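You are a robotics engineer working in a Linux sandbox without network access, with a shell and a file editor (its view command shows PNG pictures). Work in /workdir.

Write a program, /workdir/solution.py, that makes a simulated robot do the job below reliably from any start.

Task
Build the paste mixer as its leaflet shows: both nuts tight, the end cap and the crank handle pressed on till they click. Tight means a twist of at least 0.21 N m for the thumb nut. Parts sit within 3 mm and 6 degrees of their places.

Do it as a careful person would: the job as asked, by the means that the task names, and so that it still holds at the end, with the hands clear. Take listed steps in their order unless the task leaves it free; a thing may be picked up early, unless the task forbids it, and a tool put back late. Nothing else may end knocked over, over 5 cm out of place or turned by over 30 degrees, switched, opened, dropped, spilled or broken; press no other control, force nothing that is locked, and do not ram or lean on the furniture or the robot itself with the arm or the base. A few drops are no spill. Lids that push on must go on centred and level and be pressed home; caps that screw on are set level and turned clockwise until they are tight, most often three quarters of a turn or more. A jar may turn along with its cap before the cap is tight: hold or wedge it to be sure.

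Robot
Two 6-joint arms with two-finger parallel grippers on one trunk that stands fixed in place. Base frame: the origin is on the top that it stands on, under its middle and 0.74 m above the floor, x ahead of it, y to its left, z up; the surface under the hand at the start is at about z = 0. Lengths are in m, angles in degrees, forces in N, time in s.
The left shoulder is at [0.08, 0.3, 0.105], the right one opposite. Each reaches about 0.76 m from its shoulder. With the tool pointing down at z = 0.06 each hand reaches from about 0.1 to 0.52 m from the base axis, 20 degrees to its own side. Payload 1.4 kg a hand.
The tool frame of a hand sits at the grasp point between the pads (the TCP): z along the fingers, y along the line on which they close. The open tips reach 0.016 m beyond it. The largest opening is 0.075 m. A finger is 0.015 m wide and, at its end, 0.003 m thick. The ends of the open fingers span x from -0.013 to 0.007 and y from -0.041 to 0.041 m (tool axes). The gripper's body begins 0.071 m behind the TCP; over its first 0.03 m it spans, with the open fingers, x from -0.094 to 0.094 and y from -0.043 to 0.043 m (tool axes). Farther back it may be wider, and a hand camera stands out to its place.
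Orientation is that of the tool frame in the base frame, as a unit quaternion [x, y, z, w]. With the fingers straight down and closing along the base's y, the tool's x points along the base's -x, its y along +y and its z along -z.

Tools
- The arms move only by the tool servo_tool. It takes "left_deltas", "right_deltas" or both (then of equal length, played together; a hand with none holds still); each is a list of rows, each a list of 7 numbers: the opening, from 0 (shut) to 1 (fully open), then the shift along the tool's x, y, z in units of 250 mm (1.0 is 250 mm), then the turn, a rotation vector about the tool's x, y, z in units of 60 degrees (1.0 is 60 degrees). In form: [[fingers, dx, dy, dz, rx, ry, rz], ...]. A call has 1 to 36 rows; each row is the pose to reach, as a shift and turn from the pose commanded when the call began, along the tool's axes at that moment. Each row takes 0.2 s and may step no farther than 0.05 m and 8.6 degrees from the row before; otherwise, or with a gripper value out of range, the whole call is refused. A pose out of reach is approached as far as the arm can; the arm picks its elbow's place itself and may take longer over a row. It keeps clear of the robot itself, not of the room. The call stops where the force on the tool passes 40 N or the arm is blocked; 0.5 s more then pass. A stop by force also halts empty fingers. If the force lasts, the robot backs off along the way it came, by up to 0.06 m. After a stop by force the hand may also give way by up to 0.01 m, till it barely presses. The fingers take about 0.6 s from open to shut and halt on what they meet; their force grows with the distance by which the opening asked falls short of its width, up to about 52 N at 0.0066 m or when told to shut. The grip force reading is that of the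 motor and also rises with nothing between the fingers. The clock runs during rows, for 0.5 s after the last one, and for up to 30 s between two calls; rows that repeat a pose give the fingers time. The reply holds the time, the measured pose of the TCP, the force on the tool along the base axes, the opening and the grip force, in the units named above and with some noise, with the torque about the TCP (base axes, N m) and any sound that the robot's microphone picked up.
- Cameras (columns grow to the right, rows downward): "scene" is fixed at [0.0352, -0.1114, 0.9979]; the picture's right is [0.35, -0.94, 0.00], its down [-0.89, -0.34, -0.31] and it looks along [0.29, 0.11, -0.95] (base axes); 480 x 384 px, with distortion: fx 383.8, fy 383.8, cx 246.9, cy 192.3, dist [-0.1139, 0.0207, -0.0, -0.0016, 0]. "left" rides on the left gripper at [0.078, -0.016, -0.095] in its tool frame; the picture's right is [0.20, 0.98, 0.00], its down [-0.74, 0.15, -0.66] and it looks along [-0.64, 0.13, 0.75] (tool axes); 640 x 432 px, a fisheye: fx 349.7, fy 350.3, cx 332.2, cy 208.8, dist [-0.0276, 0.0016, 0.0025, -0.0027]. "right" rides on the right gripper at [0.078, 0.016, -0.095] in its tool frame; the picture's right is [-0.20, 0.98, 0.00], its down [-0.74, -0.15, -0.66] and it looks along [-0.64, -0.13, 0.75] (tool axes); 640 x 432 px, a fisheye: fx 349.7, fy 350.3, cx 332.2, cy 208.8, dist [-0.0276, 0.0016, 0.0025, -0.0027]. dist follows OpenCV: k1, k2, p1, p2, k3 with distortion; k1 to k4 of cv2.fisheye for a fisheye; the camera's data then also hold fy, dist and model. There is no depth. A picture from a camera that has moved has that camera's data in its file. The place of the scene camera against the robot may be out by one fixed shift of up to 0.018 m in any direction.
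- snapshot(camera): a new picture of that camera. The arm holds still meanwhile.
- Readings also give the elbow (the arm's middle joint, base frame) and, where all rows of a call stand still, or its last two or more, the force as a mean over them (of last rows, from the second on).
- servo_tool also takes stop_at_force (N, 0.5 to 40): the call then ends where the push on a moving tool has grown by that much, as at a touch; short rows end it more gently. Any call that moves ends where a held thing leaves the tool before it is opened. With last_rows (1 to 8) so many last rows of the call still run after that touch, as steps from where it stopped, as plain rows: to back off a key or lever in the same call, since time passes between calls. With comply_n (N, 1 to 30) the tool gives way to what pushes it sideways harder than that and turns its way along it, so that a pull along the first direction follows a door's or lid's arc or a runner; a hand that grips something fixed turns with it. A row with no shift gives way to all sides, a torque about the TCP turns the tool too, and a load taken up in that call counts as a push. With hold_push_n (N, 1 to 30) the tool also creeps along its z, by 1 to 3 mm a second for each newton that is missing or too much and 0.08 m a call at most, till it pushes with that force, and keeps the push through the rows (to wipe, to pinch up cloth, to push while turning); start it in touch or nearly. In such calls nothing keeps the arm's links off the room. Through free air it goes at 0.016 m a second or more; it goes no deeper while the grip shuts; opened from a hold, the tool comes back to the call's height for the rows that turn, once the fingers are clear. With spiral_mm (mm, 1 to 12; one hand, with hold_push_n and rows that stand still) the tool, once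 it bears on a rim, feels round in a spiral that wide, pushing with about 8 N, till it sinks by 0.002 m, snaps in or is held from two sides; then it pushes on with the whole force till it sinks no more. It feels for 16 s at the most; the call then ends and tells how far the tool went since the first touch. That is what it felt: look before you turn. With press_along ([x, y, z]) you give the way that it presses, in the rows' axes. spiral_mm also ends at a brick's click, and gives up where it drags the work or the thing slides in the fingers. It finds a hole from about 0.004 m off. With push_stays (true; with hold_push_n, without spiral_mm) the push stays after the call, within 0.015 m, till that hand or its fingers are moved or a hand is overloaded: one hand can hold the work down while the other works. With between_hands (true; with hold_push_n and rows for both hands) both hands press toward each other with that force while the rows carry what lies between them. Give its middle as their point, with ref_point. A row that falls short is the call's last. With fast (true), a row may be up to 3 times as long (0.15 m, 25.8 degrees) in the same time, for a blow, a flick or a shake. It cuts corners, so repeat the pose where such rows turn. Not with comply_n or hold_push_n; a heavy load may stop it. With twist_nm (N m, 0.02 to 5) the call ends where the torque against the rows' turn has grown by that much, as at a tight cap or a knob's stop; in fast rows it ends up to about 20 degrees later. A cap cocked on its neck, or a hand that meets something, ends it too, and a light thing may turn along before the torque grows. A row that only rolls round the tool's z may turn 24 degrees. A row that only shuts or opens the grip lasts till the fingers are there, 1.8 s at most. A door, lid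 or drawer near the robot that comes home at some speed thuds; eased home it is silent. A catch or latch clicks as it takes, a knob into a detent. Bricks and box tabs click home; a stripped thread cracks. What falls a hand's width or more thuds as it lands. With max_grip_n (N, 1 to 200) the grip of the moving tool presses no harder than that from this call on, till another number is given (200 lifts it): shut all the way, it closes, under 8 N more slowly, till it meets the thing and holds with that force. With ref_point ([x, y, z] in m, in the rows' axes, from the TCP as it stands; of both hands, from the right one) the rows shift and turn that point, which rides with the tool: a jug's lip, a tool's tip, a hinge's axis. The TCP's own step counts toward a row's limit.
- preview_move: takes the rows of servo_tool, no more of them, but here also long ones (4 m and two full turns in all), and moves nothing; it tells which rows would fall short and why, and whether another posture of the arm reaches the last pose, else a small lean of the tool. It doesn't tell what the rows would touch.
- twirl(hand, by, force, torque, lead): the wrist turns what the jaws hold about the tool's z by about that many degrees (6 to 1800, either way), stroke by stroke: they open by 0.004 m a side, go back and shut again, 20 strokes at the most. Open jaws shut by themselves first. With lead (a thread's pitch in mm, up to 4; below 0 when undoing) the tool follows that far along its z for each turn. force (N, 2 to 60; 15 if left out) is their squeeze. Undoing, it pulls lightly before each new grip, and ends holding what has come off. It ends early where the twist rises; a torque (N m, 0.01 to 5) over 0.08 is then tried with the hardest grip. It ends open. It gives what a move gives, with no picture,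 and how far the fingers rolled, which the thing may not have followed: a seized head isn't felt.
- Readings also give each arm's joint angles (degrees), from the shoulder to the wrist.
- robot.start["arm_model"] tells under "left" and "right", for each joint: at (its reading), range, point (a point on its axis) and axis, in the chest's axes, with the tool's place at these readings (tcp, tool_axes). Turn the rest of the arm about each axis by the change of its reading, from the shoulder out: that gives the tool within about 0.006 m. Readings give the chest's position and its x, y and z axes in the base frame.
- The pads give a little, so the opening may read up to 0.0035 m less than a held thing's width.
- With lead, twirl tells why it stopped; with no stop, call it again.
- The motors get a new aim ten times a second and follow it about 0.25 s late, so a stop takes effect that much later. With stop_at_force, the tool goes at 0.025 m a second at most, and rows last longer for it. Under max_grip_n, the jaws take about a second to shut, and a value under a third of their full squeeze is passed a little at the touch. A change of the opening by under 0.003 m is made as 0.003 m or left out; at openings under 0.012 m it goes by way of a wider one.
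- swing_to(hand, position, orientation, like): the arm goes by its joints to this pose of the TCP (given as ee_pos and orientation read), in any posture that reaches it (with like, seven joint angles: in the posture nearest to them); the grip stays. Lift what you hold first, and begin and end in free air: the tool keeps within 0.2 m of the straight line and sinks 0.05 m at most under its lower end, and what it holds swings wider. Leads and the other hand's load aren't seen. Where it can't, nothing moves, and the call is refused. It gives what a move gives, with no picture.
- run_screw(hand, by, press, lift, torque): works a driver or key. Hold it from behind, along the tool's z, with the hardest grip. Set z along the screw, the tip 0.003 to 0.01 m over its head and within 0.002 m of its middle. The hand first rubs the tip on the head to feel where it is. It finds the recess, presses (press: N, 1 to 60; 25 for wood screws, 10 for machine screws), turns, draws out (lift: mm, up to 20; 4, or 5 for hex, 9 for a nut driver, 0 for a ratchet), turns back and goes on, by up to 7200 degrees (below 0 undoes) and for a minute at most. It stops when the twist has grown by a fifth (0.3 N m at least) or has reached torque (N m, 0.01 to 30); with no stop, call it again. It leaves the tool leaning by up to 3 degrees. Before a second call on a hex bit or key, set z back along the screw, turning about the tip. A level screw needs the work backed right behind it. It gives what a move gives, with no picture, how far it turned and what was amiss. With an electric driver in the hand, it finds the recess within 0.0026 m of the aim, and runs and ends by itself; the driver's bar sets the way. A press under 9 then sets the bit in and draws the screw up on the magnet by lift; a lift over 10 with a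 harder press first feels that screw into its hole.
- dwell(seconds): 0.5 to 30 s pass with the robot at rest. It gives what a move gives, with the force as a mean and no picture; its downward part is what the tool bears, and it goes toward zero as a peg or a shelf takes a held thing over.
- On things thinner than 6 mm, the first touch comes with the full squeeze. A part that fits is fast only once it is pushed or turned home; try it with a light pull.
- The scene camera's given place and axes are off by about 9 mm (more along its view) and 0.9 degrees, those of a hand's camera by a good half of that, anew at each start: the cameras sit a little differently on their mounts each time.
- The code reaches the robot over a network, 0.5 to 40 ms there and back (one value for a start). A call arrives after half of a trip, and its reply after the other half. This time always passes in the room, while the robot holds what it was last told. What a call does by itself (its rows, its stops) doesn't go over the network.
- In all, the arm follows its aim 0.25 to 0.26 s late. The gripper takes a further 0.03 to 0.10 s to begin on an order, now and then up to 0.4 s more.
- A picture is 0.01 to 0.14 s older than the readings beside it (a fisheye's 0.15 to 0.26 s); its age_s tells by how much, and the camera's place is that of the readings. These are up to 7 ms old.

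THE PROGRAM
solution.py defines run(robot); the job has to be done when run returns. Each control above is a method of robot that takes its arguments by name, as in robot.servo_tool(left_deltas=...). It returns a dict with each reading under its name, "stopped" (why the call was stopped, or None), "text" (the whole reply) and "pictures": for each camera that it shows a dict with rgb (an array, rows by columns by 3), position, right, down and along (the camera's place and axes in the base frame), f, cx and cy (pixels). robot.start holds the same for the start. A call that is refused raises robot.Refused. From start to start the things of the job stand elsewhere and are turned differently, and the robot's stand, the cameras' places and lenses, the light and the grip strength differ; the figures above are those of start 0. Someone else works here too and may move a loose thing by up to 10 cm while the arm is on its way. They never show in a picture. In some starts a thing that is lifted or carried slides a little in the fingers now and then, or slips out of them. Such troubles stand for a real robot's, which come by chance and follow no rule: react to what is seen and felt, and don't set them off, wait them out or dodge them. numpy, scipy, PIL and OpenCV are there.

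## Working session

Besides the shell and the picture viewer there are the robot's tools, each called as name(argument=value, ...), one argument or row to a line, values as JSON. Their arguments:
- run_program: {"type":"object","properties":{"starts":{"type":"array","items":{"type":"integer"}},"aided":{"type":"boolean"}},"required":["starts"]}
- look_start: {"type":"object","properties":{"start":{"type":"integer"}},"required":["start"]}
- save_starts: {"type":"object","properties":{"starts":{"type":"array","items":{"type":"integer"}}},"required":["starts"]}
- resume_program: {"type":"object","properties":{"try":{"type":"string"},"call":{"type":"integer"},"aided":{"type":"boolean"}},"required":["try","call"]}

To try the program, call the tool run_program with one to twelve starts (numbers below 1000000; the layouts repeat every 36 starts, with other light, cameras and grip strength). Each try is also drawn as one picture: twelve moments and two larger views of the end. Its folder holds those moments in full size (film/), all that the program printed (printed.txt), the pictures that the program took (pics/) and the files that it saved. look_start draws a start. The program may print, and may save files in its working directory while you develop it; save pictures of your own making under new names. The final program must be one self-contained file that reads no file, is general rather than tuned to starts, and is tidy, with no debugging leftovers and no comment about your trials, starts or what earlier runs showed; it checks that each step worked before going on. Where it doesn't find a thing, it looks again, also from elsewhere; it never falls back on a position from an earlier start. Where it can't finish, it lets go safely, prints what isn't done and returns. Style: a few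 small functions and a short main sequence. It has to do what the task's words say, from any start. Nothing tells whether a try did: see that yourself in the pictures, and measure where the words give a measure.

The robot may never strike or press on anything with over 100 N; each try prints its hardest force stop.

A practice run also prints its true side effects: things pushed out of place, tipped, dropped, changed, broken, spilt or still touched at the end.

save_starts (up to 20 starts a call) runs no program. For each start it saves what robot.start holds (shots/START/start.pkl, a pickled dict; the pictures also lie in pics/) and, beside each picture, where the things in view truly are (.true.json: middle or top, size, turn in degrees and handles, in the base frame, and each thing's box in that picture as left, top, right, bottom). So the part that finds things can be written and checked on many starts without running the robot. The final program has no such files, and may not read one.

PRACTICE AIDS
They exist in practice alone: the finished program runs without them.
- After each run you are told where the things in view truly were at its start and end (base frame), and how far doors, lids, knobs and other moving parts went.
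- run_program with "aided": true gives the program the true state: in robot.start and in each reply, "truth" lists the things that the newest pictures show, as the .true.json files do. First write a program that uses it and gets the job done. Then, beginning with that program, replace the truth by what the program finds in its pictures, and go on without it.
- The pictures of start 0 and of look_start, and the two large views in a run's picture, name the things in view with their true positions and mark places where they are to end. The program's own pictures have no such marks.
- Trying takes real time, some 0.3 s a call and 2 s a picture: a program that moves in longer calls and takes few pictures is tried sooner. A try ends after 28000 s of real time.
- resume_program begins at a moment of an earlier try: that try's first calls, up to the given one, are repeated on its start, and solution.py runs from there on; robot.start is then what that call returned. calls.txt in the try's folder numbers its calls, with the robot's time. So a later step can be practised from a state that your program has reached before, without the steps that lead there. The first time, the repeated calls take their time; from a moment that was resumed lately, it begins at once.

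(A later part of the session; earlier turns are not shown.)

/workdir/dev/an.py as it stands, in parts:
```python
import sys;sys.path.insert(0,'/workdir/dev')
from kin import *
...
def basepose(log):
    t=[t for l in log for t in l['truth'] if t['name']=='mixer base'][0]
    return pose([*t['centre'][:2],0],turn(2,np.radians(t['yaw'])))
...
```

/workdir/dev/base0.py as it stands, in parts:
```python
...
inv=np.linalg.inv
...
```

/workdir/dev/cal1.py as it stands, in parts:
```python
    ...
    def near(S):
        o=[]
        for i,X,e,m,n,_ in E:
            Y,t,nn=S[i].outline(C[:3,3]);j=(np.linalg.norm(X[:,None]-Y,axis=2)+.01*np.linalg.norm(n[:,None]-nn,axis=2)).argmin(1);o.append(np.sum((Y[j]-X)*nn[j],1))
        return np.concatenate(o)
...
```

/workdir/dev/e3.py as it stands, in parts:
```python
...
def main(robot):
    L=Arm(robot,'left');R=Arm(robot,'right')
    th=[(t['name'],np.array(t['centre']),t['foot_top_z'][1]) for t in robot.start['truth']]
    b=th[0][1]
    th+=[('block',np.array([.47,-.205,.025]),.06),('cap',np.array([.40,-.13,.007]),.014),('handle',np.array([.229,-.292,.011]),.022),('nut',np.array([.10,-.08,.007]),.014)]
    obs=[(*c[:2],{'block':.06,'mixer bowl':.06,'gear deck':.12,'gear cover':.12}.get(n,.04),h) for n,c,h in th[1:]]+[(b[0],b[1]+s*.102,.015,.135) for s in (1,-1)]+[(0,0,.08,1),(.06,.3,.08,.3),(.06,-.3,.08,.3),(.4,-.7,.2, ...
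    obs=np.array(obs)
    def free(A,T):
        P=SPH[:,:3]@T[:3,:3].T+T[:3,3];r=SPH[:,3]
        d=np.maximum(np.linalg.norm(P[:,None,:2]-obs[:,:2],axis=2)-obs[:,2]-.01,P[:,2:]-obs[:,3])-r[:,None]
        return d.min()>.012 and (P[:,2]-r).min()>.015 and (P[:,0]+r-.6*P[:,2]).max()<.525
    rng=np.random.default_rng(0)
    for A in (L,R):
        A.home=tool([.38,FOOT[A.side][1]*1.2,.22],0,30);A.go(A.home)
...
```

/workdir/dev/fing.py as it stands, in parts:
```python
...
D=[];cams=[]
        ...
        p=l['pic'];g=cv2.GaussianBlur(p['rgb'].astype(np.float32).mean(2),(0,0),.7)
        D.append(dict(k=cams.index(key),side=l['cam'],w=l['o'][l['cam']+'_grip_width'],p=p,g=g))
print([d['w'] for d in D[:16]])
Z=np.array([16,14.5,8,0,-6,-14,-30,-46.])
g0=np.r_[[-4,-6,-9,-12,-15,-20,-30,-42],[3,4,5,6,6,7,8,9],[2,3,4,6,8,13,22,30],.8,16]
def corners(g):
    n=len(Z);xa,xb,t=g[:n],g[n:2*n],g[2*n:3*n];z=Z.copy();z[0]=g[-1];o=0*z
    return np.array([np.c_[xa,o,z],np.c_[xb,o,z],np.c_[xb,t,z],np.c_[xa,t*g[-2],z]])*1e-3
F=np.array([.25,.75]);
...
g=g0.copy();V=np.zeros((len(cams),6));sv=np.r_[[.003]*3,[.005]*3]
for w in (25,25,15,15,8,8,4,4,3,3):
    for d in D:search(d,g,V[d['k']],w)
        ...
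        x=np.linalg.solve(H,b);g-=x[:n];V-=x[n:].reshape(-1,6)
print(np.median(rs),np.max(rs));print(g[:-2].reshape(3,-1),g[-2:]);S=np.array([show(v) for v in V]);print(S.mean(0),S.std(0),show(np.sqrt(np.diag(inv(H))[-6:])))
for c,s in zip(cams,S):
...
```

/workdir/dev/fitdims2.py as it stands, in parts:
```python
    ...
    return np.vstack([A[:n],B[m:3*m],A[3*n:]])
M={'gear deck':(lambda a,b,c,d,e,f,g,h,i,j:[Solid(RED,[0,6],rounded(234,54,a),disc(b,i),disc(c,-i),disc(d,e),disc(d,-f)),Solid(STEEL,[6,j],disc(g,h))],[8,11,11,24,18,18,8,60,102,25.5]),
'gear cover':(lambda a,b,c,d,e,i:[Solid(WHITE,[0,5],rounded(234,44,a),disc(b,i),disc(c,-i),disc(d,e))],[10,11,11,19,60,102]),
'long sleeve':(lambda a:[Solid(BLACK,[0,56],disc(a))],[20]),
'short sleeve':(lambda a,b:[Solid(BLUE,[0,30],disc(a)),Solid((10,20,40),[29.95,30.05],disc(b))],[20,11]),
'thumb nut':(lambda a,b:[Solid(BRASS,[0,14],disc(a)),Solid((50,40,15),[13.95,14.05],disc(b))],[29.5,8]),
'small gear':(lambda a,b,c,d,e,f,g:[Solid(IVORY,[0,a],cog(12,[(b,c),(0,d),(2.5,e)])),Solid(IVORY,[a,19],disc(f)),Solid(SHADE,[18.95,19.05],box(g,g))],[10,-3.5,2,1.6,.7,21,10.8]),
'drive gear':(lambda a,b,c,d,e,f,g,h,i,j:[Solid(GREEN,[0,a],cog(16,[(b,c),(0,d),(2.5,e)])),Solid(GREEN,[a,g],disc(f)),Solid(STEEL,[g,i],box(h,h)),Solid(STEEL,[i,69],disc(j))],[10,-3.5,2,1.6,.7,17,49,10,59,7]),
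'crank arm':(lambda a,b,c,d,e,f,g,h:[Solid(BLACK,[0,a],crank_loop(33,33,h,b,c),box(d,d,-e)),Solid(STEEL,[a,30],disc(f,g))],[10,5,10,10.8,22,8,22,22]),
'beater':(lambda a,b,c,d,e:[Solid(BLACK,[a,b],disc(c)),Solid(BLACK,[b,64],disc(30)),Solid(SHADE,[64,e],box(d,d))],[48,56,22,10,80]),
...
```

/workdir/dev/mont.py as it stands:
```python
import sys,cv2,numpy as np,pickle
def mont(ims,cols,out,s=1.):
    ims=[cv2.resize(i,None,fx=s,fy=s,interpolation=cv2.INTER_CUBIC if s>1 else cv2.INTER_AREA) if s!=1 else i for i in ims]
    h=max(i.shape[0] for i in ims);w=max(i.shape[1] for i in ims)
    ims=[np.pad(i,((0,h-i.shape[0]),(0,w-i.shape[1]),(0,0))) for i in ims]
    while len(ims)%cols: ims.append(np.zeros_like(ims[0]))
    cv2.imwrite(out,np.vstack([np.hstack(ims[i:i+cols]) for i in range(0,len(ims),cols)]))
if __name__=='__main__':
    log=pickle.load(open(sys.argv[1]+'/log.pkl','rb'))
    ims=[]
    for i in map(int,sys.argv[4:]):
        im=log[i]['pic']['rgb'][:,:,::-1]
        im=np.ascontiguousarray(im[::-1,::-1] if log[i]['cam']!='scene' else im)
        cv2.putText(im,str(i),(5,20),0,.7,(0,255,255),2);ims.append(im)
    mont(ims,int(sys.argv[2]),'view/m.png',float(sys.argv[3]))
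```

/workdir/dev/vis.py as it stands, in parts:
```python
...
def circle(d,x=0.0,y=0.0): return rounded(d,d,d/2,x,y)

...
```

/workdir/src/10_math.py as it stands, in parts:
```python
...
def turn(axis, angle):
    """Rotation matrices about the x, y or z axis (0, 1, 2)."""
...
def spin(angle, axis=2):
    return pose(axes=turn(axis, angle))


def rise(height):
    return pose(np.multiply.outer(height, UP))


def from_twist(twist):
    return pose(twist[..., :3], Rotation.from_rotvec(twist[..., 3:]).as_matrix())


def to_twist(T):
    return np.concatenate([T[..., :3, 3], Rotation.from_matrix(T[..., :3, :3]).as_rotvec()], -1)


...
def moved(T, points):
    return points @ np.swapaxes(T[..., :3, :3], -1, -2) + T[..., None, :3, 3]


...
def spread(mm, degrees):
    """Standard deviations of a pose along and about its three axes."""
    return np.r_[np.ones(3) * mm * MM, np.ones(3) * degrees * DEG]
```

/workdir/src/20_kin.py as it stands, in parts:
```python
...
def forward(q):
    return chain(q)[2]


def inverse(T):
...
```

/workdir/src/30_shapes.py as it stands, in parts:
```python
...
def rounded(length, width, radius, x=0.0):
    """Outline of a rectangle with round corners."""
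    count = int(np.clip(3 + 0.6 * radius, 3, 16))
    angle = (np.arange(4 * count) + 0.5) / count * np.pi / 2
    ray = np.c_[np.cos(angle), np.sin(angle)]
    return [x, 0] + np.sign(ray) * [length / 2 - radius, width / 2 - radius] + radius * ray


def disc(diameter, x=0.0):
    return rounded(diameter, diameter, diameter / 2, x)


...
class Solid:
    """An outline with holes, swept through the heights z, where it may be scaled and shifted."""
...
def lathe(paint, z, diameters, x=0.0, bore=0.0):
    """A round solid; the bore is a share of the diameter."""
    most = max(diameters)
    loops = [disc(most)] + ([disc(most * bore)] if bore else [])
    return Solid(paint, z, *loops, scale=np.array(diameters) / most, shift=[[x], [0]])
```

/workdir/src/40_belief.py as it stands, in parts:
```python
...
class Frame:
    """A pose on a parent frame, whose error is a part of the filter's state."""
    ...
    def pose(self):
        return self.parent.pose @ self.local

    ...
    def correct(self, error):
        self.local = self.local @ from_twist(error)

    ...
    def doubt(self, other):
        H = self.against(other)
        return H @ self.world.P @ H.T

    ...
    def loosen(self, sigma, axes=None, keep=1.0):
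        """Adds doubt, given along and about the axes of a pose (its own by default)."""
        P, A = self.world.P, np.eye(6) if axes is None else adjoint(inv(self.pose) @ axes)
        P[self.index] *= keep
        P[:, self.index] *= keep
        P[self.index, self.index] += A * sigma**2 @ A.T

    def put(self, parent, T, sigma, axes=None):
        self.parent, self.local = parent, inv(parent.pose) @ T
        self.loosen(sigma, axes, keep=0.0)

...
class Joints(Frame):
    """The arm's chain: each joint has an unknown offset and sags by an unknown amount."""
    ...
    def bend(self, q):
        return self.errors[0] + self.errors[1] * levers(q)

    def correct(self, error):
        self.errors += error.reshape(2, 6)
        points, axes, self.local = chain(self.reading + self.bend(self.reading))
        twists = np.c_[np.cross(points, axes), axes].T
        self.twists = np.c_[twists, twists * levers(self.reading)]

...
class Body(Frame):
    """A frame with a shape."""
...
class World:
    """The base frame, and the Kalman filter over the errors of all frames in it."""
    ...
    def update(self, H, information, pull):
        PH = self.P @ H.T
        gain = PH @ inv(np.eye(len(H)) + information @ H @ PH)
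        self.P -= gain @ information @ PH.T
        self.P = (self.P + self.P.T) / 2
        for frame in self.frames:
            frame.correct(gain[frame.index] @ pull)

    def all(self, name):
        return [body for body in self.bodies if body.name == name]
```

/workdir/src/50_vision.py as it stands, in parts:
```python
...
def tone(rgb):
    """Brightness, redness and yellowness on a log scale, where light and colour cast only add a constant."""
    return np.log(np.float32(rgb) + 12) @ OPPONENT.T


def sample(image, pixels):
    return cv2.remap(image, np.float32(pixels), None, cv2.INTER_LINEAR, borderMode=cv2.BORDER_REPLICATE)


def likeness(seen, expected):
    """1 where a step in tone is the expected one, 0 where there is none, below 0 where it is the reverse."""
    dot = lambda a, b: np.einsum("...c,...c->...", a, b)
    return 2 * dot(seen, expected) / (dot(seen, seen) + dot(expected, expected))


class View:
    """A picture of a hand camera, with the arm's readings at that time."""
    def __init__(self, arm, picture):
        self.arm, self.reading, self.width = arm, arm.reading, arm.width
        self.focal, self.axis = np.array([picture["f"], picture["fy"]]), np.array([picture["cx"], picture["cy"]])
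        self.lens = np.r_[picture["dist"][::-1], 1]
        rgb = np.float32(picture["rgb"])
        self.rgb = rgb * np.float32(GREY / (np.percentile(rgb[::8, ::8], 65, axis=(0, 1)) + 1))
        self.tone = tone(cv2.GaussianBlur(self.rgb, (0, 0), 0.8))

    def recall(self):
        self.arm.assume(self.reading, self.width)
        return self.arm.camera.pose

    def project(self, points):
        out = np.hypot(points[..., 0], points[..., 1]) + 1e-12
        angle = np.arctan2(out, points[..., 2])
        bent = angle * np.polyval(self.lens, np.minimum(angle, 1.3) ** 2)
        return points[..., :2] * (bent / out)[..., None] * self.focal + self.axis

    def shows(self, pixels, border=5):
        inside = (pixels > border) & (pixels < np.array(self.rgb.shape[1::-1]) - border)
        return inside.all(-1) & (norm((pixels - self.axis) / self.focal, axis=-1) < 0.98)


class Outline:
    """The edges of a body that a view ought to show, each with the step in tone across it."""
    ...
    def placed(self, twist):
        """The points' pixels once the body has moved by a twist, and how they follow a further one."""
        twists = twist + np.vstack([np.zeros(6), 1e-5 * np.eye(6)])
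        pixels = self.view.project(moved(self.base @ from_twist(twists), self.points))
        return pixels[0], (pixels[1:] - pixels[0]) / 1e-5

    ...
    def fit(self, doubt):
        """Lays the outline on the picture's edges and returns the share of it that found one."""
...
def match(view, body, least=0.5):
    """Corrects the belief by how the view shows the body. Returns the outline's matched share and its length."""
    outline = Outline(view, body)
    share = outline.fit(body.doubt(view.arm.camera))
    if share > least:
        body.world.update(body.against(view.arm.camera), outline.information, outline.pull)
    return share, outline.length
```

```bash
cd /workdir && cat > src/35_kit.py <<'E'
# ---------------------------------------------------------------- the kit and the hand, in mm

POST, PIN, BEARING, THROW = 104.0, 61.0, 18.4, 43.5


def pale(paint, z, *loops):
    """Only the top of a pale solid stands out against the table."""
    return [Solid(GREY, [z[0], z[1] - 0.1], *loops), Solid(paint, [z[1] - 0.1, z[1]], *loops)]


def tube(paint, z, diameter, bore):
    dark = tuple(c // 3 for c in paint)
    return [Solid(paint, z, disc(diameter)), Solid(dark, [z[1] - 0.05, z[1] + 0.05], disc(bore))]


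ENDS = disc(11.3, POST), disc(11.3, -POST)
CRANK = np.vstack([rounded(66, 22, 10, 21)[:9], rounded(66, 22, 5, 21)[6:18], rounded(66, 22, 10, 21)[27:]])
SHAPES = {
    "base": [Solid(RED, [0, 12], rounded(250, 128, 2)), Solid(BLACK, [12, 19], disc(91.6), disc(80.8))]
    + [lathe(GLOSS, [12, 108, 110, 131], [10, 10, 8, 8], x) for x in (POST, -POST)],
    "deck": [Solid(RED, [0, 6], rounded(234, 54, 10), *ENDS, disc(24, BEARING), disc(24, -BEARING)),
             Solid(GLOSS, [6, 26], disc(8, PIN))],
    "cover": pale(WHITE, [0, 5], rounded(234, 44, 10), *ENDS, disc(19.3, PIN)),
    "stand": [Solid(WOOD, [0, 56], box(110, 38))],
    "bowl": [lathe(GLOSS, [0, 7, 18, 32, 46], [52, 78, 96, 108, 112]), Solid(SHADE, [46, 46.5], disc(112), disc(107.5))],
    "drive gear": [Solid(GREEN, [0, 10], cog(16, [(-3.2, 2), (0, 1.75), (2.5, 0.65)])), Solid(GREEN, [10, 49], disc(18)),
                   Solid(GREY, [49, 59], box(10, 10)), Solid(GLOSS, [59, 69], disc(7))],
    "long sleeve": tube(BLACK, [0, 56], 20, 11.2),
    "crank": [Solid(BLACK, [0, 10], CRANK, box(10.7, 10.7)), Solid(GLOSS, [10, 30], disc(8, THROW))],
    "short sleeve": tube(BLUE, [0, 30], 20, 11.2),
    "beater": [Solid(BLACK, [56, 64], disc(30)), Solid(BLACK, [50, 56], disc(22.6)), Solid(GLOSS, [64, 80], box(8, 8)),
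               lathe(GLOSS, [0, 4, 22, 27, 50], [12, 20, 20, 5, 5])],
    "small gear": pale(IVORY, [0, 10], cog(12, [(-3.3, 2.2), (0, 1.75), (2.5, 0.7)]))[::-1]
    + pale(IVORY, [10, 19], disc(20), box(8.8, 8.8)),
    "nut": tube(BRASS, [4, 14], 29.5, 8) + [Solid(GLOSS, [0, 4], disc(16))],
    "handle": [lathe(WOOD, [0, 8, 27, 30], [14, 21.4, 22, 15])],
    "cap": [lathe(YELLOW, [0, 12.5, 14], [18, 18, 15])],
    "bush": tube(BRASS, [0, 8], 18, 9),
}
FINGER_Z = [-62, -46, -30, -14, -6, 0, 8, 14.5, 15.8]
FINGER_BACK = np.array([-47, -42.6, -36.1, -25.9, -21.1, -17.4, -10.7, -4.8, -3.4])
FINGER_FRONT = np.array([9, 9.1, 9.1, 8.7, 8.3, 8.2, 8.1, 8.1, 7.7])
FINGER_THICK = np.array([27, 20.6, 13.9, 7.6, 6.2, 5.1, 3.8, 2.5, 2.2])
PALM = [Solid(GLOSS, [-100, -62], rounded(102, 90, 20, -43)), Solid(GLOSS, [-200, -100], disc(70, -44))]


def finger(side):
    section = np.array([[20, 0], [20, 20], [0, 17.8], [0, 0]])[::side] * [1, side]
    return [Solid(BLACK, FINGER_Z, section, scale=[(FINGER_FRONT - FINGER_BACK) / 20, FINGER_THICK / 20],
                  shift=[FINGER_BACK, 0 * FINGER_BACK])]


def lying(middle, height, tilt=90):
    return pose([0, 0, height * MM], turn(1, tilt * DEG)) @ rise(-middle * MM)


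PAIRS = ("long sleeve", "short sleeve", "beater", "small gear", "nut")
ROUND = ("bowl", "long sleeve", "short sleeve", "beater", "nut", "handle", "cap", "bush")
TEETH = {"drive gear": 16, "small gear": 12}
RESTS = {name: [pose()] for name in SHAPES} | {
    "deck": [rise(12 * MM)], "cover": [rise(12 * MM)], "crank": [pose([-21 * MM, 0, 0])],
    "beater": [lying(58, 15, 83)], "handle": [lying(15, 11)]}
E
cat > src/55_find.py <<'E'
# ---------------------------------------------------------------- finding things

CELL = 2.5 * MM
MAP_X, MAP_Y = np.arange(-0.06, 0.7, CELL), np.arange(-0.7, 0.86, CELL)


def top_view(views, height):
    """The views' tones on a level plane, against those of the bare table."""
    total, weights = np.zeros((len(MAP_X), len(MAP_Y), 3), np.float32), 1e-3
    coarse = np.dstack(np.meshgrid(MAP_X[::4] + 1.5 * CELL, MAP_Y[::4] + 1.5 * CELL, height, indexing="ij"))
    fine = lambda grid: cv2.resize(np.float32(grid), total.shape[1::-1])
    for view in views:
        points = moved(inv(view.recall()), coarse)
        pixels = fine(view.project(points))
        weight = (sample(view.clear, pixels) * fine(norm(points, axis=-1) ** -6))[..., None]
        total, weights = total + weight * sample(view.tone, pixels), weights + weight
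    plan = (total + 1e-3 * tone(GREY)) / weights - tone(GREY)
    table = cv2.medianBlur(np.uint8(np.clip(128 + 200 * plan[::4, ::4], 0, 255)), 15)
    return plan - np.clip(fine(table) - 128, [-80, -12, -12], [80, 12, 12]).astype(np.float32) / 200


def footprint(solids, T):
    """A filter that answers to the solids' shape, seen from above, on a ground of another colour."""
    reach = max(norm(moved(T, solid.points)[:, :2], axis=1).max() for solid in solids) + 15 * MM
    grid = np.arange(-round(reach / CELL), round(reach / CELL) + 1) * CELL
    points = moved(inv(T), np.dstack(np.meshgrid(grid, grid, 0, indexing="ij")).reshape(-1, 3))
    hits = np.min([solid.hit(moved(inv(T), 5 * UP)[0], points) for solid in solids], 0)
    inside = np.float32(np.isfinite(hits)).reshape(len(grid), -1)
    around = cv2.dilate(inside, np.ones((9, 9))) - cv2.dilate(inside, np.ones((3, 3)))
    return inside / inside.sum() - around / around.sum()


def guesses(body, views, near):
    """Poses on the table where the body's colour and size fit, the best first."""
    main, found = body.solids[0], []
    allowed = np.ones((len(MAP_X), len(MAP_Y)), bool)
    if near is not None:
        allowed = np.hypot(MAP_X[:, None] - near[0], MAP_Y - near[1]) < near[2]
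    for rest in RESTS[body.name]:
        plan = top_view(views, moved(rest, (main.low + main.high) / 2)[0, 2])
        colour = np.maximum(likeness(plan, tone(main.paint) - tone(GREY)), 0) ** 3 * ~taken(body)
        symmetric = rest[2, 2] > 0.9 and (body.name in ROUND or body.name in TEETH)
        step = np.clip(6 * MM / body.size[0] * 2, 4 * DEG, 20 * DEG)
        poses = spin(np.arange(0, step if symmetric else np.pi, step)) @ rest
        alike = [solid for solid in body.solids if solid.paint == main.paint]
        answers = np.array([cv2.filter2D(colour, -1, footprint(alike, T)) for T in poses])
        best = answers.max(0)
        for i, j in np.argwhere((best == cv2.dilate(best, np.ones((15, 15)))) & (best > 0.08) & allowed):
            found.append((best[i, j], pose([MAP_X[i], MAP_Y[j], 0]) @ poses[answers[:, i, j].argmax()]))
    return [T for _, T in sorted(found, key=lambda f: -f[0])]


def taken(body):
    """Where other things stand on the map."""
    mask = np.zeros((len(MAP_X), len(MAP_Y)), np.uint8)
    for other in body.world.bodies:
        if other.known and other is not body and other.parent is body.world:
            points = moved(other.pose, other.solids[0].points)[:, 1::-1]
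            cv2.fillConvexPoly(mask, cv2.convexHull(np.int32((points - [MAP_Y[0], MAP_X[0]]) / CELL + 0.5)), 1)
    return cv2.dilate(mask, np.ones((3, 3))) > 0


def lookalikes(body, T):
    """The poses that differ from this one only in small features."""
    if body.name in TEETH:
        return list(T @ spin(np.arange(TEETH[body.name] // 4) * 2 * np.pi / TEETH[body.name]))
    if body.name in ("deck", "cover", "crank") or abs(T[2, 2]) < 0.5:
        main = body.solids[0]
        middle = pose(moved(T, (main.low + main.high) / 2)[0])
        return [T, middle @ spin(np.pi) @ inv(middle) @ T]
    return [T]


def lay(body, T, mm, degrees):
    """Supposes that the body rests on the table, within so much of this pose."""
    if abs(T[2, 2]) > 0.9 and body.name in ROUND:
        degrees = 0
    height, tilt = (6, 3) if body.name in ("deck", "cover") else (0.3, 0.8) if abs(T[2, 2]) < 0.5 else (0.05, 0.03)
    main = body.solids[0]
    body.put(body.world, T, spread(np.array([mm, mm, height]), np.array([tilt, tilt, degrees])),
             pose(moved(T, (main.low + main.high) / 2)[0]))
    body.known = True


def best_views(body, views, count):
    """The views that show most of the body."""
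    def worth(view):
        points = moved(inv(view.recall()) @ body.pose, body.solids[0].points[::7])
        return np.mean(sample(view.clear, view.project(points)[None])[0] / norm(points, axis=1))
    return [view for view in sorted(views, key=worth, reverse=True)[:count] if worth(view) > 0.3]


def trial(body, T, views):
    """How well the body fits the views near this pose, and the fitted pose. The belief stays as it was."""
    saved = body.world.saved()
    lay(body, T, 4, np.clip(0.4 / body.size[0], 3, 10))
    views = best_views(body, views, 4)
    first = [match(view, body, 0.35)[0] for view in views[:3]]
    shares = [(0.0, 1.0)]
    if max(first, default=0) > 0.4:
        lay(body, body.pose, 0.7, 2)
        shares += [match(view, body) for view in views]
    T = body.pose
    body.world.restore(saved)
    share, length = np.array(shares).T
    return share @ length / length.sum(), T


def locate(body, views, near=None):
    """Searches the views for a body that lies on the table."""
    body.known, trials = False, [(0.0, None)]
    for guess in guesses(body, views, near)[:6]:
        score, T = trial(body, guess, views)
        trials.append((score, T))
        trials += [trial(body, U, views) for U in lookalikes(body, T)[1:] if score > 0.3]
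        if max(t[0] for t in trials) > 0.8:
            break
    score, T = max(trials, key=lambda t: t[0])
    note("locate", body.name, [round(t[0], 2) for t in trials[1:]])  #DEV
    if score > 0.55:
        lay(body, T, 2, 3)
        for view in best_views(body, views, 6):
            match(view, body)
    return body.known
E
python3 - <<'E'
s=open('src/40_belief.py').read()
s+='''
    def saved(self):
        return self.P.copy(), [dict(vars(frame)) for frame in self.frames]

    def restore(self, saved):
        self.P = saved[0].copy()
        for frame, state in zip(self.frames, saved[1]):
            vars(frame).update(state)


class Rig:
    """Where an arm's hand, fingers and camera truly are, given its readings."""

    WANDER = spread(0.7, 0.25)

    def __init__(self, world, side):
        self.world, self.side, self.sign = world, side, 1 if side == "left" else -1
        self.root = pose([0.06, 0.3 * self.sign, 0.105])
        self.foot = Frame(world, self.root, spread(2, 0.4))
        self.joints = Joints(self.foot)
        self.hand = Body(self.joints, "hand", PALM, known=True)
        self.hand.loosen(self.WANDER)
        self.camera = Frame(self.hand, MOUNT[side], spread(np.array([3, 3.5, 5]), 0.35))
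        self.fingers = [Body(self.hand, "finger", finger(side), known=True) for side in (1, -1)]
        world.arms.append(self)

    def assume(self, reading, width):
        keep = np.exp(-norm(reading - self.joints.reading) / (60 * DEG))
        self.joints.reading = reading
        self.joints.correct(np.zeros(12))
        self.hand.local = from_twist(keep * to_twist(self.hand.local))
        self.hand.loosen(self.WANDER * np.sqrt(1 - keep**2), keep=keep)
        for body, side in zip(self.fingers, (1, -1)):
            body.local = pose([0, side * width / 2, 0])

    def pose_at(self, q):
        return self.foot.pose @ forward(q + self.joints.bend(q)) @ self.hand.local

    def reading_for(self, T):
        q = inverse(inv(self.foot.pose) @ T @ inv(self.hand.local))
        return q - self.joints.bend(q - self.joints.errors[0])
'''
s=s.replace("self.errors += error.reshape(2, 6)","self.errors = self.errors + error.reshape(2, 6)")
open('src/40_belief.py','w').write(s)
s=open('src/50_vision.py').read()
s=s.replace('''        rgb = np.float32(picture["rgb"])
        self.rgb = rgb * np.float32(GREY / (np.percentile(rgb[::8, ::8], 65, axis=(0, 1)) + 1))
        self.tone = tone(cv2.GaussianBlur(self.rgb, (0, 0), 0.8))
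''','''        self.rgb = np.float32(picture["rgb"])
        self.clear = np.float32(self.shows(np.indices(self.rgb.shape[1::-1]).T)).copy()
        for body in arm.fingers:
            points = body.solids[0].points
            pixels = np.int32(self.project(moved(inv(arm.camera.local) @ body.local, points)))
            for z in np.arange(-0.06, 0.02, 0.01):
                cv2.fillConvexPoly(self.clear, cv2.convexHull(pixels[np.abs(points[:, 2] - z) < 0.009]), 0)
        rail = np.c_[np.full(9, 0.01), np.linspace(-0.08, 0.08, 9), np.full(9, -0.055)]
        rail = self.project(moved(inv(arm.camera.local), rail))
        cv2.fillPoly(self.clear, [np.int32(np.vstack([rail, rail[::-1] + [0, 300]]))], 0)
        self.clear = cv2.erode(self.clear, np.ones((9, 9)))
        self.rgb *= np.float32(GREY / (np.median(self.rgb[self.clear > 0][::50], 0) + 1))
        self.tone = tone(cv2.GaussianBlur(self.rgb, (0, 0), 0.8))
''')
open('src/50_vision.py','w').write(s)
E
cat > dev/off.py <<'E'
import sys,pickle,glob,time;sys.path.insert(0,'/workdir/dev')
from mont import mont
for f in sorted(glob.glob('/workdir/src/[0-5]*.py')):exec(compile(open(f).read(),f,'exec'))
np.set_printoptions(precision=2,suppress=True,linewidth=200,legacy='1.25')
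note=print
NAMES={'mixer base':'base','mixer bowl':'bowl','gear deck':'deck','gear cover':'cover','crank arm':'crank','thumb nut':'nut','crank handle':'handle','end cap':'cap'}
def draw(view,body,size=300,fit=True):
    o=Outline(view,body)
    if o.length<25:return np.zeros((size,size,3),np.uint8)
    sh=o.fit(body.doubt(view.arm.camera)*(1 if fit else 1e-6))
    px,_=o.placed(o.twist);c=(px.min(0)+px.max(0))/2;h=int(np.ptp(px,axis=0).max()*.6)+8;s=size/2/h
    im=cv2.getRectSubPix(np.uint8(255*np.clip(o.view.rgb/200,0,1)**.7),(2*h,2*h),tuple(map(float,c)))[:,:,::-1];im=cv2.resize(im,(size,size),interpolation=cv2.INTER_CUBIC)
    for u,g in zip(px,o.good):cv2.circle(im,tuple((((u-c)*s+size/2-.5)*16).astype(int)),14,(0,255,0) if g else (255,0,255),-1,cv2.LINE_AA,4)
    im=np.ascontiguousarray(im[::-1,::-1]);cv2.putText(im,'%s %.2f'%(body.name,sh),(3,14),0,.5,(0,255,255),1);return im
def setarm(a,l):
    a.reading=inverse(inv(a.root)@l['T']);a.width=l['o'][a.side+'_grip_width'];a.assume(a.reading,a.width)
def boot(run):
    log=pickle.load(open(run+'/log.pkl','rb'));w=World();A={s:Rig(w,s) for s in('left','right')}
    for n in SHAPES:
        for k in range(1+(n in PAIRS)):Body(w,n,SHAPES[n])
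    def view(l):setarm(A[l['cam']],l);return View(A[l['cam']],l['pic'])
    fs=[]
    for l in log:
        if l['tag']=='finger':
            v=view(l);fs+=[match(v,f,.4)[0] for f in v.arm.fingers]
    print('fingers',np.array(fs),[to_twist(inv(MOUNT[s])@a.camera.local)[:3]*1e3 for s,a in A.items()])
    V=[view(l) for l in log if l['tag']=='survey']
    T={}
    for l in log:
        for t in l['truth'] or []:T[(t['name'],*np.round(t['centre'][:2],2))]=dict(t,name=NAMES.get(t['name'],t['name']))
    return w,A,V,list(T.values())
E
cat > dev/t1.py <<'E'
exec(open('dev/off.py').read())
for run in sys.argv[1:]:
    t0=time.time();w,A,V,T=boot(run);base=w.all('base')[0]
    g=guesses(base,V,None);lay(base,g[0],15,5)
    r=[match(v,base,.45) for v in best_views(base,V,20)];print('base',np.array(r)[:,0],time.time()-t0)
    print([np.degrees(a.joints.errors[0]) for a in A.values()])
    ims=[]
    for b in w.bodies:
        if not b.known:locate(b,V)
        if b.name in SHAPES:
            d=[(b.centre-t['centre'])*1e3 for t in T if t['name']==b.name]
            print('   ',b.name,b.known,b.centre,min(d,key=norm) if d else '')
            if b.known:ims.append(draw(best_views(b,V,1)[0],b,250))
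    print(time.time()-t0);mont(ims,5,'view/m.png')
E
export OMP_NUM_THREADS=1; python3 dev/t1.py runs/006_start8
```

```text
fingers [0.68 0.14 0.02 0.3  0.02 0.31 0.04 0.28 0.65 0.25 0.2  0.24 0.06 0.26 0.   0.56] [array([ 5.83, -2.83,  0.39]), array([-2.7 , -2.46, -2.96])]
base [0.98 0.84 0.82 0.76 0.91 0.98 0.93 0.81 0.87 0.92 0.88 0.75 0.79 0.92 0.93 0.99 1.   1.   0.76 0.  ] 2.191200017929077
[array([ 0.69, -0.8 , -0.53, -0.01, -0.26,  1.84]), array([ 0.04,  0.85, -0.14, -3.69, -1.85, -2.6 ])]
    base True [0.36 0.03 0.07] [ 9.54  4.97 -0.5 ]
locate deck [0.93, 0.94]
    deck True [0.4  0.32 0.02] [ 5.43  7.59 -4.29]
locate cover []
    cover False [0. 0. 0.] [-471.  -310.   -12.5]
locate stand [0.47, 0.0, 0.0, 0.0, 0.44, 0.67]
    stand True [ 0.48 -0.2   0.03] Traceback (most recent call last):
  File "/workdir/dev/t1.py", line 9, in <module>
    if not b.known:locate(b,V)
                   ~~~~~~^^^^^
  File "/workdir/src/55_find.py", line 112, in locate
    for guess in guesses(body, views, near)[:6]:
                 ~~~~~~~^^^^^^^^^^^^^^^^^^^
  File "/workdir/src/55_find.py", line 41, in guesses
    colour = np.maximum(likeness(plan, tone(main.paint) - tone(GREY)), 0) ** 3 * ~taken(body)
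                                       ~~~~^^^^^^^^^^^^
  File "/workdir/src/50_vision.py", line 8, in tone
    return np.log(np.float32(rgb) + 12) @ OPPONENT.T
           ~~~~~~~~~~~~~~~~~~~~~~~~~~~~~^~~~~~~~~~~~
ValueError: matmul: Input operand 0 does not have enough dimensions (has 0, gufunc core with signature (n?,k),(k,m?)->(n?,m?) requires 1)
```

```bash
cd /workdir && python3 - <<'E'
s=open('src/35_kit.py').read()
s=s.replace("return [Solid(GREY, [z[0], z[1] - 0.1], *loops), Solid(paint, [z[1] - 0.1, z[1]], *loops)]","return [Solid(paint, [z[1] - 0.1, z[1]], *loops), Solid(GREY, [z[0], z[1] - 0.1], *loops)]").replace("(2.5, 0.7)]))[::-1]","(2.5, 0.7)]))")
s=s.replace("[lathe(GLOSS, [0, 7, 18, 32, 46], [52, 78, 96, 108, 112]), Solid(SHADE, [46, 46.5], disc(112), disc(107.5))]","[Solid(SHADE, [46, 46.5], disc(112), disc(107.5)), lathe(GLOSS, [0, 7, 18, 32, 46], [52, 78, 96, 108, 112])]")
open('src/35_kit.py','w').write(s)
E
cat > dev/t2.py <<'E'
exec(open('dev/off.py').read())
log=pickle.load(open('runs/006_start8/log.pkl','rb'));ims=[]
for l in [l for l in log if l['tag']=='finger' and l['cam']=='left'][:3]:
    w=World();a=Rig(w,'left');a.camera.correct(np.r_[.004,-.002,-.007,0,0,0]);setarm(a,l);v=View(a,l['pic'])
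    ims+=[draw(v,f,500,False) for f in a.fingers]
mont(ims[::2]+ims[1::2],3,'view/m.png')
E
export OMP_NUM_THREADS=1; python3 dev/t2.py
```

```text
(no output)
```

View /workdir/view/m.png

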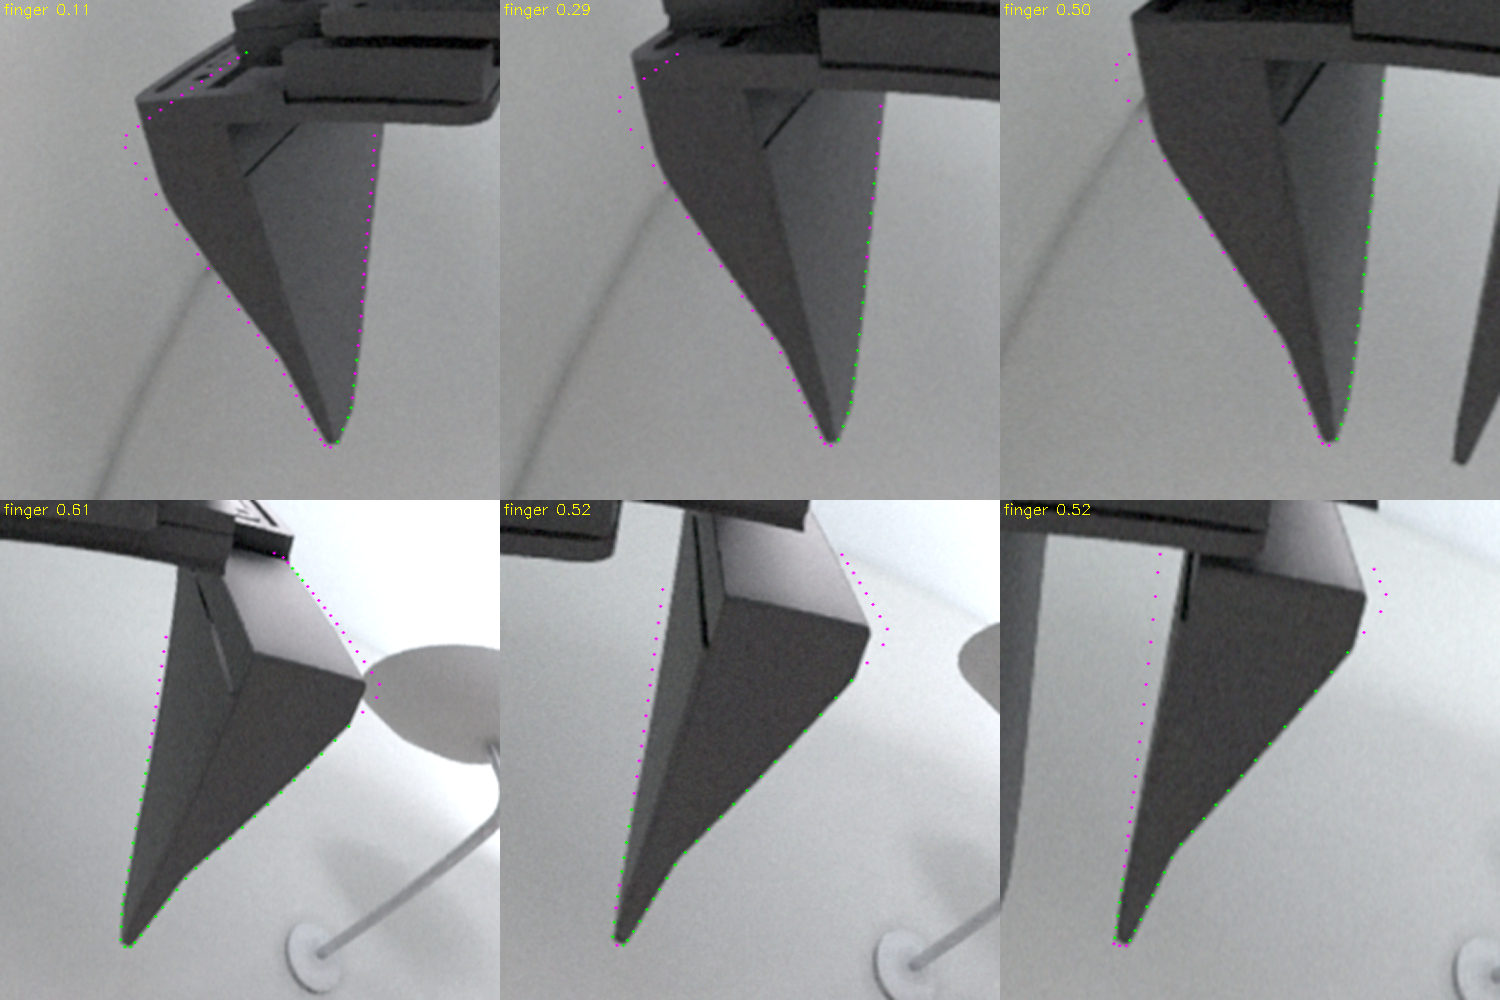

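```bash
cd /workdir && python3 - <<'E'
s=open('dev/fing.py').read()
s=s.replace("Z=np.array([16,14.5,8,0,-6,-14,-30,-46.])","Z=np.array([16,14.5,2,-13,-30,-48.])")
s=s.replace("g0=np.r_[[-4,-6,-9,-12,-15,-20,-30,-42],[3,4,5,6,6,7,8,9],[2,3,4,6,8,13,22,30],.8,16]","g0=np.r_[[-3.4,-5,-15.5,-25,-36,-44],[7,7.5,8,8.5,9,9],[2.2,2.5,4.8,7,13,20],[0,0,0,.5,1,1.5],1,16]")
s=s.replace("o=0*z\n","o=g[3*n:4*n]*(Z<10);t=t+o\n").replace("np.c_[xa,t*g[-2],z]","np.c_[xa,t,z]")
s=s.replace("print([d['w'] for d in D[:16]])","").replace("reshape(3,-1)","reshape(4,-1)")
s=s.replace("(25,25,15,15,8,8,4,4,3,3)","(25,15,15,8,8,4,4,3,3)")
open('dev/fing2.py','w').write(s)
E
export OMP_NUM_THREADS=1; time python3 dev/fing2.py
```

```text
0.23416388050323775 2.294597673926532
[[ -2.75  -4.08 -15.24 -28.8  -44.27 -58.1 ]
 [  8.34   8.77   8.28   9.1    9.1    9.25]
 [  2.21   2.6    5.16   6.4   12.61  19.01]
 [  0.     0.    -0.03   0.9    1.92   2.75]] [ 1.  15.7]
[ 0.03 -1.54  0.73  0.04  0.09  0.11] [2.43 3.35 4.93 0.2  0.17 0.33] [0.36 0.51 0.43 0.16 0.15 0.08]
('runs/006_start3', 'left') [-2.22 -5.16  8.15 -0.   -0.29 -0.07]
('runs/006_start3', 'right') [-4.14  0.62  6.27 -0.27  0.   -0.33]
('runs/006_start7', 'left') [ 0.25 -0.26  4.43 -0.03 -0.08  0.27]
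('runs/006_start7', 'right') [ 1.49 -4.25 -0.2   0.42 -0.    0.23]
('runs/006_start8', 'left') [ 3.92 -2.72 -7.56  0.11  0.23 -0.19]
('runs/006_start8', 'right') [-1.63 -4.16  2.84  0.23  0.04  0.37]
real	0m7.937s
user	0m7.466s
sys	0m0.402s
```

```bash
cd /workdir && python3 - <<'E'
s=open('src/35_kit.py').read()
a=s.index("FINGER_Z =");b=s.index("def lying")
s=s[:a]+'''FINGER = np.array([[-66, -76, 8, 3.6, 22], [-48, -59.1, 8.2, 2.75, 19], [-30, -45.3, 8.1, 1.9, 12.6],
                   [-13, -29.8, 8, 0.9, 6.4], [2, -16.2, 7.4, 0, 5.1], [14.5, -5.1, 7.6, 0, 2.6], [15.7, -3.8, 7.3, 0, 2.2]])
PALM = [Solid(GLOSS, [-100, -66], rounded(102, 90, 20, -43)), Solid(GLOSS, [-200, -100], disc(70, -44))]


def finger(side):
    """FINGER lists, by z in the tool frame, the back and front edges, the inner face and the thickness."""
    return [Solid(paint, z, box(20, 20) + [10, 10 * side], scale=[(front - back) / 20, thick / 20], shift=[back, side * face])
            for paint, (z, back, front, face, thick) in ((BLACK, FINGER[1:].T), (GLOSS, FINGER[:2].T))]


'''+s[b:]
open('src/35_kit.py','w').write(s)
E
export OMP_NUM_THREADS=1; python3 dev/t1.py runs/006_start8
```

```text
Traceback (most recent call last):
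  File "/workdir/dev/t1.py", line 3, in <module>
    t0=time.time();w,A,V,T=boot(run);base=w.all('base')[0]
                           ~~~~^^^^^
  File "<string>", line 25, in boot
  File "<string>", line 21, in view
  File "/workdir/src/50_vision.py", line 34, in __init__
    cv2.fillConvexPoly(self.clear, cv2.convexHull(pixels[np.abs(points[:, 2] - z) < 0.009]), 0)
    ~~~~~~~~~~~~~~~~~~^^^^^^^^^^^^^^^^^^^^^^^^^^^^^^^^^^^^^^^^^^^^^^^^^^^^^^^^^^^^^^^^^^^^^^^^^
cv2.error: OpenCV(4.12.0) /io/opencv/modules/imgproc/src/drawing.cpp:2404: error: (-215:Assertion failed) points.checkVector(2, CV_32S) >= 0 in function 'fillConvexPoly'
```

View /workdir/view/m.png

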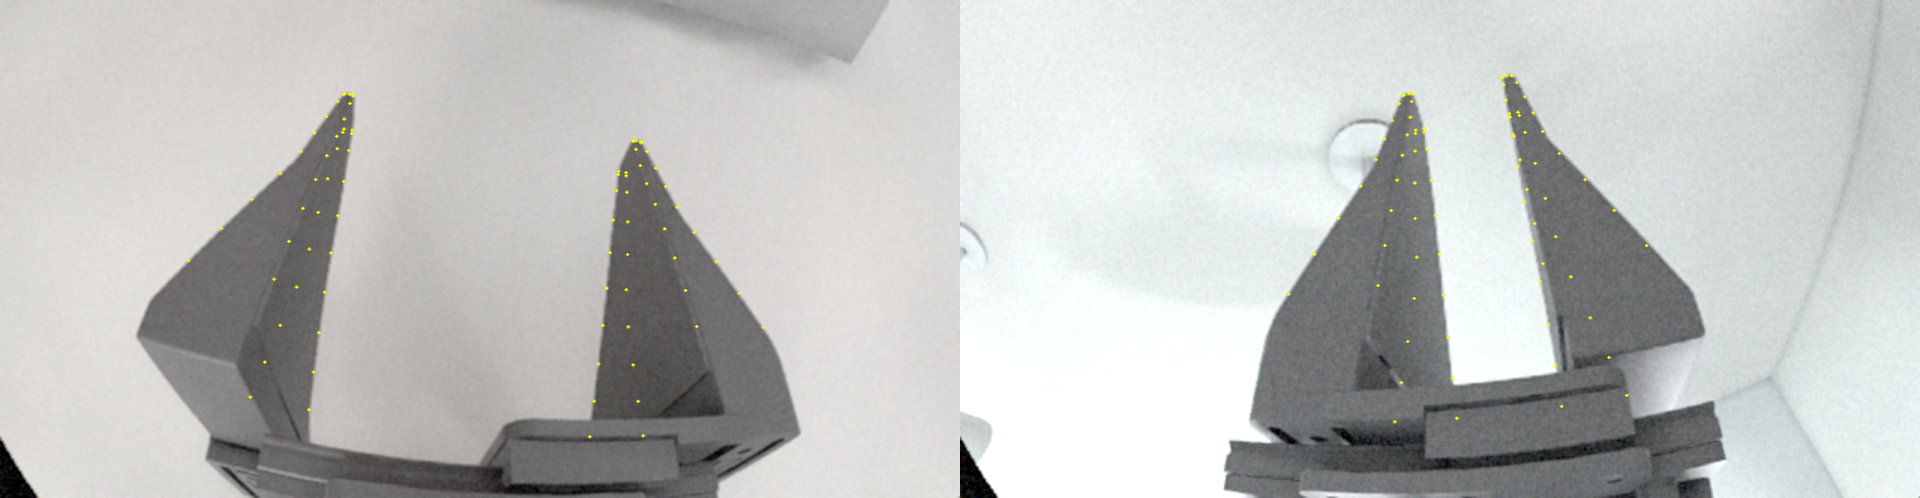

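```bash
cd /workdir && sed -i 's/            points = body.solids\[0\].points$/            points = np.vstack([solid.points for solid in body.solids])/' src/50_vision.py && sed -i 's/\[-100, -66\], rounded(102, 90, 20, -43)/[-100, -66], rounded(104, 90, 10, -42)/' src/35_kit.py && export OMP_NUM_THREADS=1; python3 dev/t1.py runs/006_start8
```

```text
fingers [0.94 0.98 0.98 0.98 0.98 0.98 0.04 0.09 0.98 0.98 0.98 0.96 0.86 0.96 0.09 0.04] [array([ 3.66, -1.69, -7.55]), array([-1.43, -3.1 ,  3.01])]
base [0.98 0.85 0.81 0.77 0.85 0.93 0.8  0.74 0.76 0.79 0.98 0.74 0.77 0.88 0.83 0.98 1.   1.   0.89 0.  ] 2.028409719467163
[array([ 0.4 ,  0.14, -0.26, -0.81, -0.6 ,  1.76]), array([ 0.49,  0.5 , -0.66, -3.03, -1.42, -2.56])]
    base True [0.36 0.04 0.07] [ 9.74  5.21 -0.5 ]
locate deck [0.94, 0.94]
    deck True [0.39 0.32 0.02] [ 4.97  8.05 -3.76]
locate cover [0.89, 0.97]
    cover True [0.48 0.32 0.01] [ 5.08  8.67 -6.01]
locate stand [0.47, 0.0, 0.0, 0.0, 0.44, 0.66]
    stand True [ 0.48 -0.2   0.03] 
locate bowl [0.63, 0.0, 0.0, 0.0, 0.0, 0.0]
    bowl True [0.23 0.31 0.02] [ 5.32  5.25 -0.76]
locate drive gear [0.83, 0.83, 0.85, 0.85]
    drive gear True [ 0.23 -0.41  0.03] [16.96 -0.44 -0.5 ]
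locate long sleeve [0.97]
    long sleeve True [ 0.24 -0.03  0.03] [10.98  3.55  0.02]
locate long sleeve [0.0, 0.95]
    long sleeve True [0.47 0.16 0.03] [6.34 8.22 0.02]
locate crank [0.91, 0.75]
    crank True [ 0.18 -0.05  0.01] [10.99  1.79 -0.  ]
locate short sleeve [0.93]
    short sleeve True [ 0.38 -0.29  0.02] [14.34  3.78  0.02]
locate short sleeve [0.97]
    short sleeve True [0.23 0.1  0.02] [7.9  4.41 0.02]
locate beater [0.98, 0.4]
    beater True [ 0.13 -0.13  0.01] [ 9.14  0.79 -0.02]
locate beater [0.97, 0.47]
    beater True [ 0.39 -0.21  0.01] [13.07  2.02 -0.44]
locate small gear [0.0, 0.0, 0.79, 0.79, 0.82]
    small gear True [ 0.34 -0.36  0.01] [15.68  3.32 -0.51]
locate small gear [0.0, 0.0, 0.0, 0.0, 0.0, 0.0]
    small gear False [0.   0.   0.01] [-329.   364.    -0.5]
locate nut [0.86]
    nut True [ 0.11 -0.08  0.01] [9.83 0.92 0.02]
locate nut [0.97]
    nut True [0.51 0.   0.01] [9.11 7.56 0.02]
locate handle [0.81, 1.0]
    handle True [ 0.24 -0.29  0.01] 
locate cap [0.93]
    cap True [ 0.42 -0.13  0.01] 
locate bush [0.92]
    bush True [0.23 0.2  0.  ] [5.79 4.04 0.02]
10.558981895446777
```

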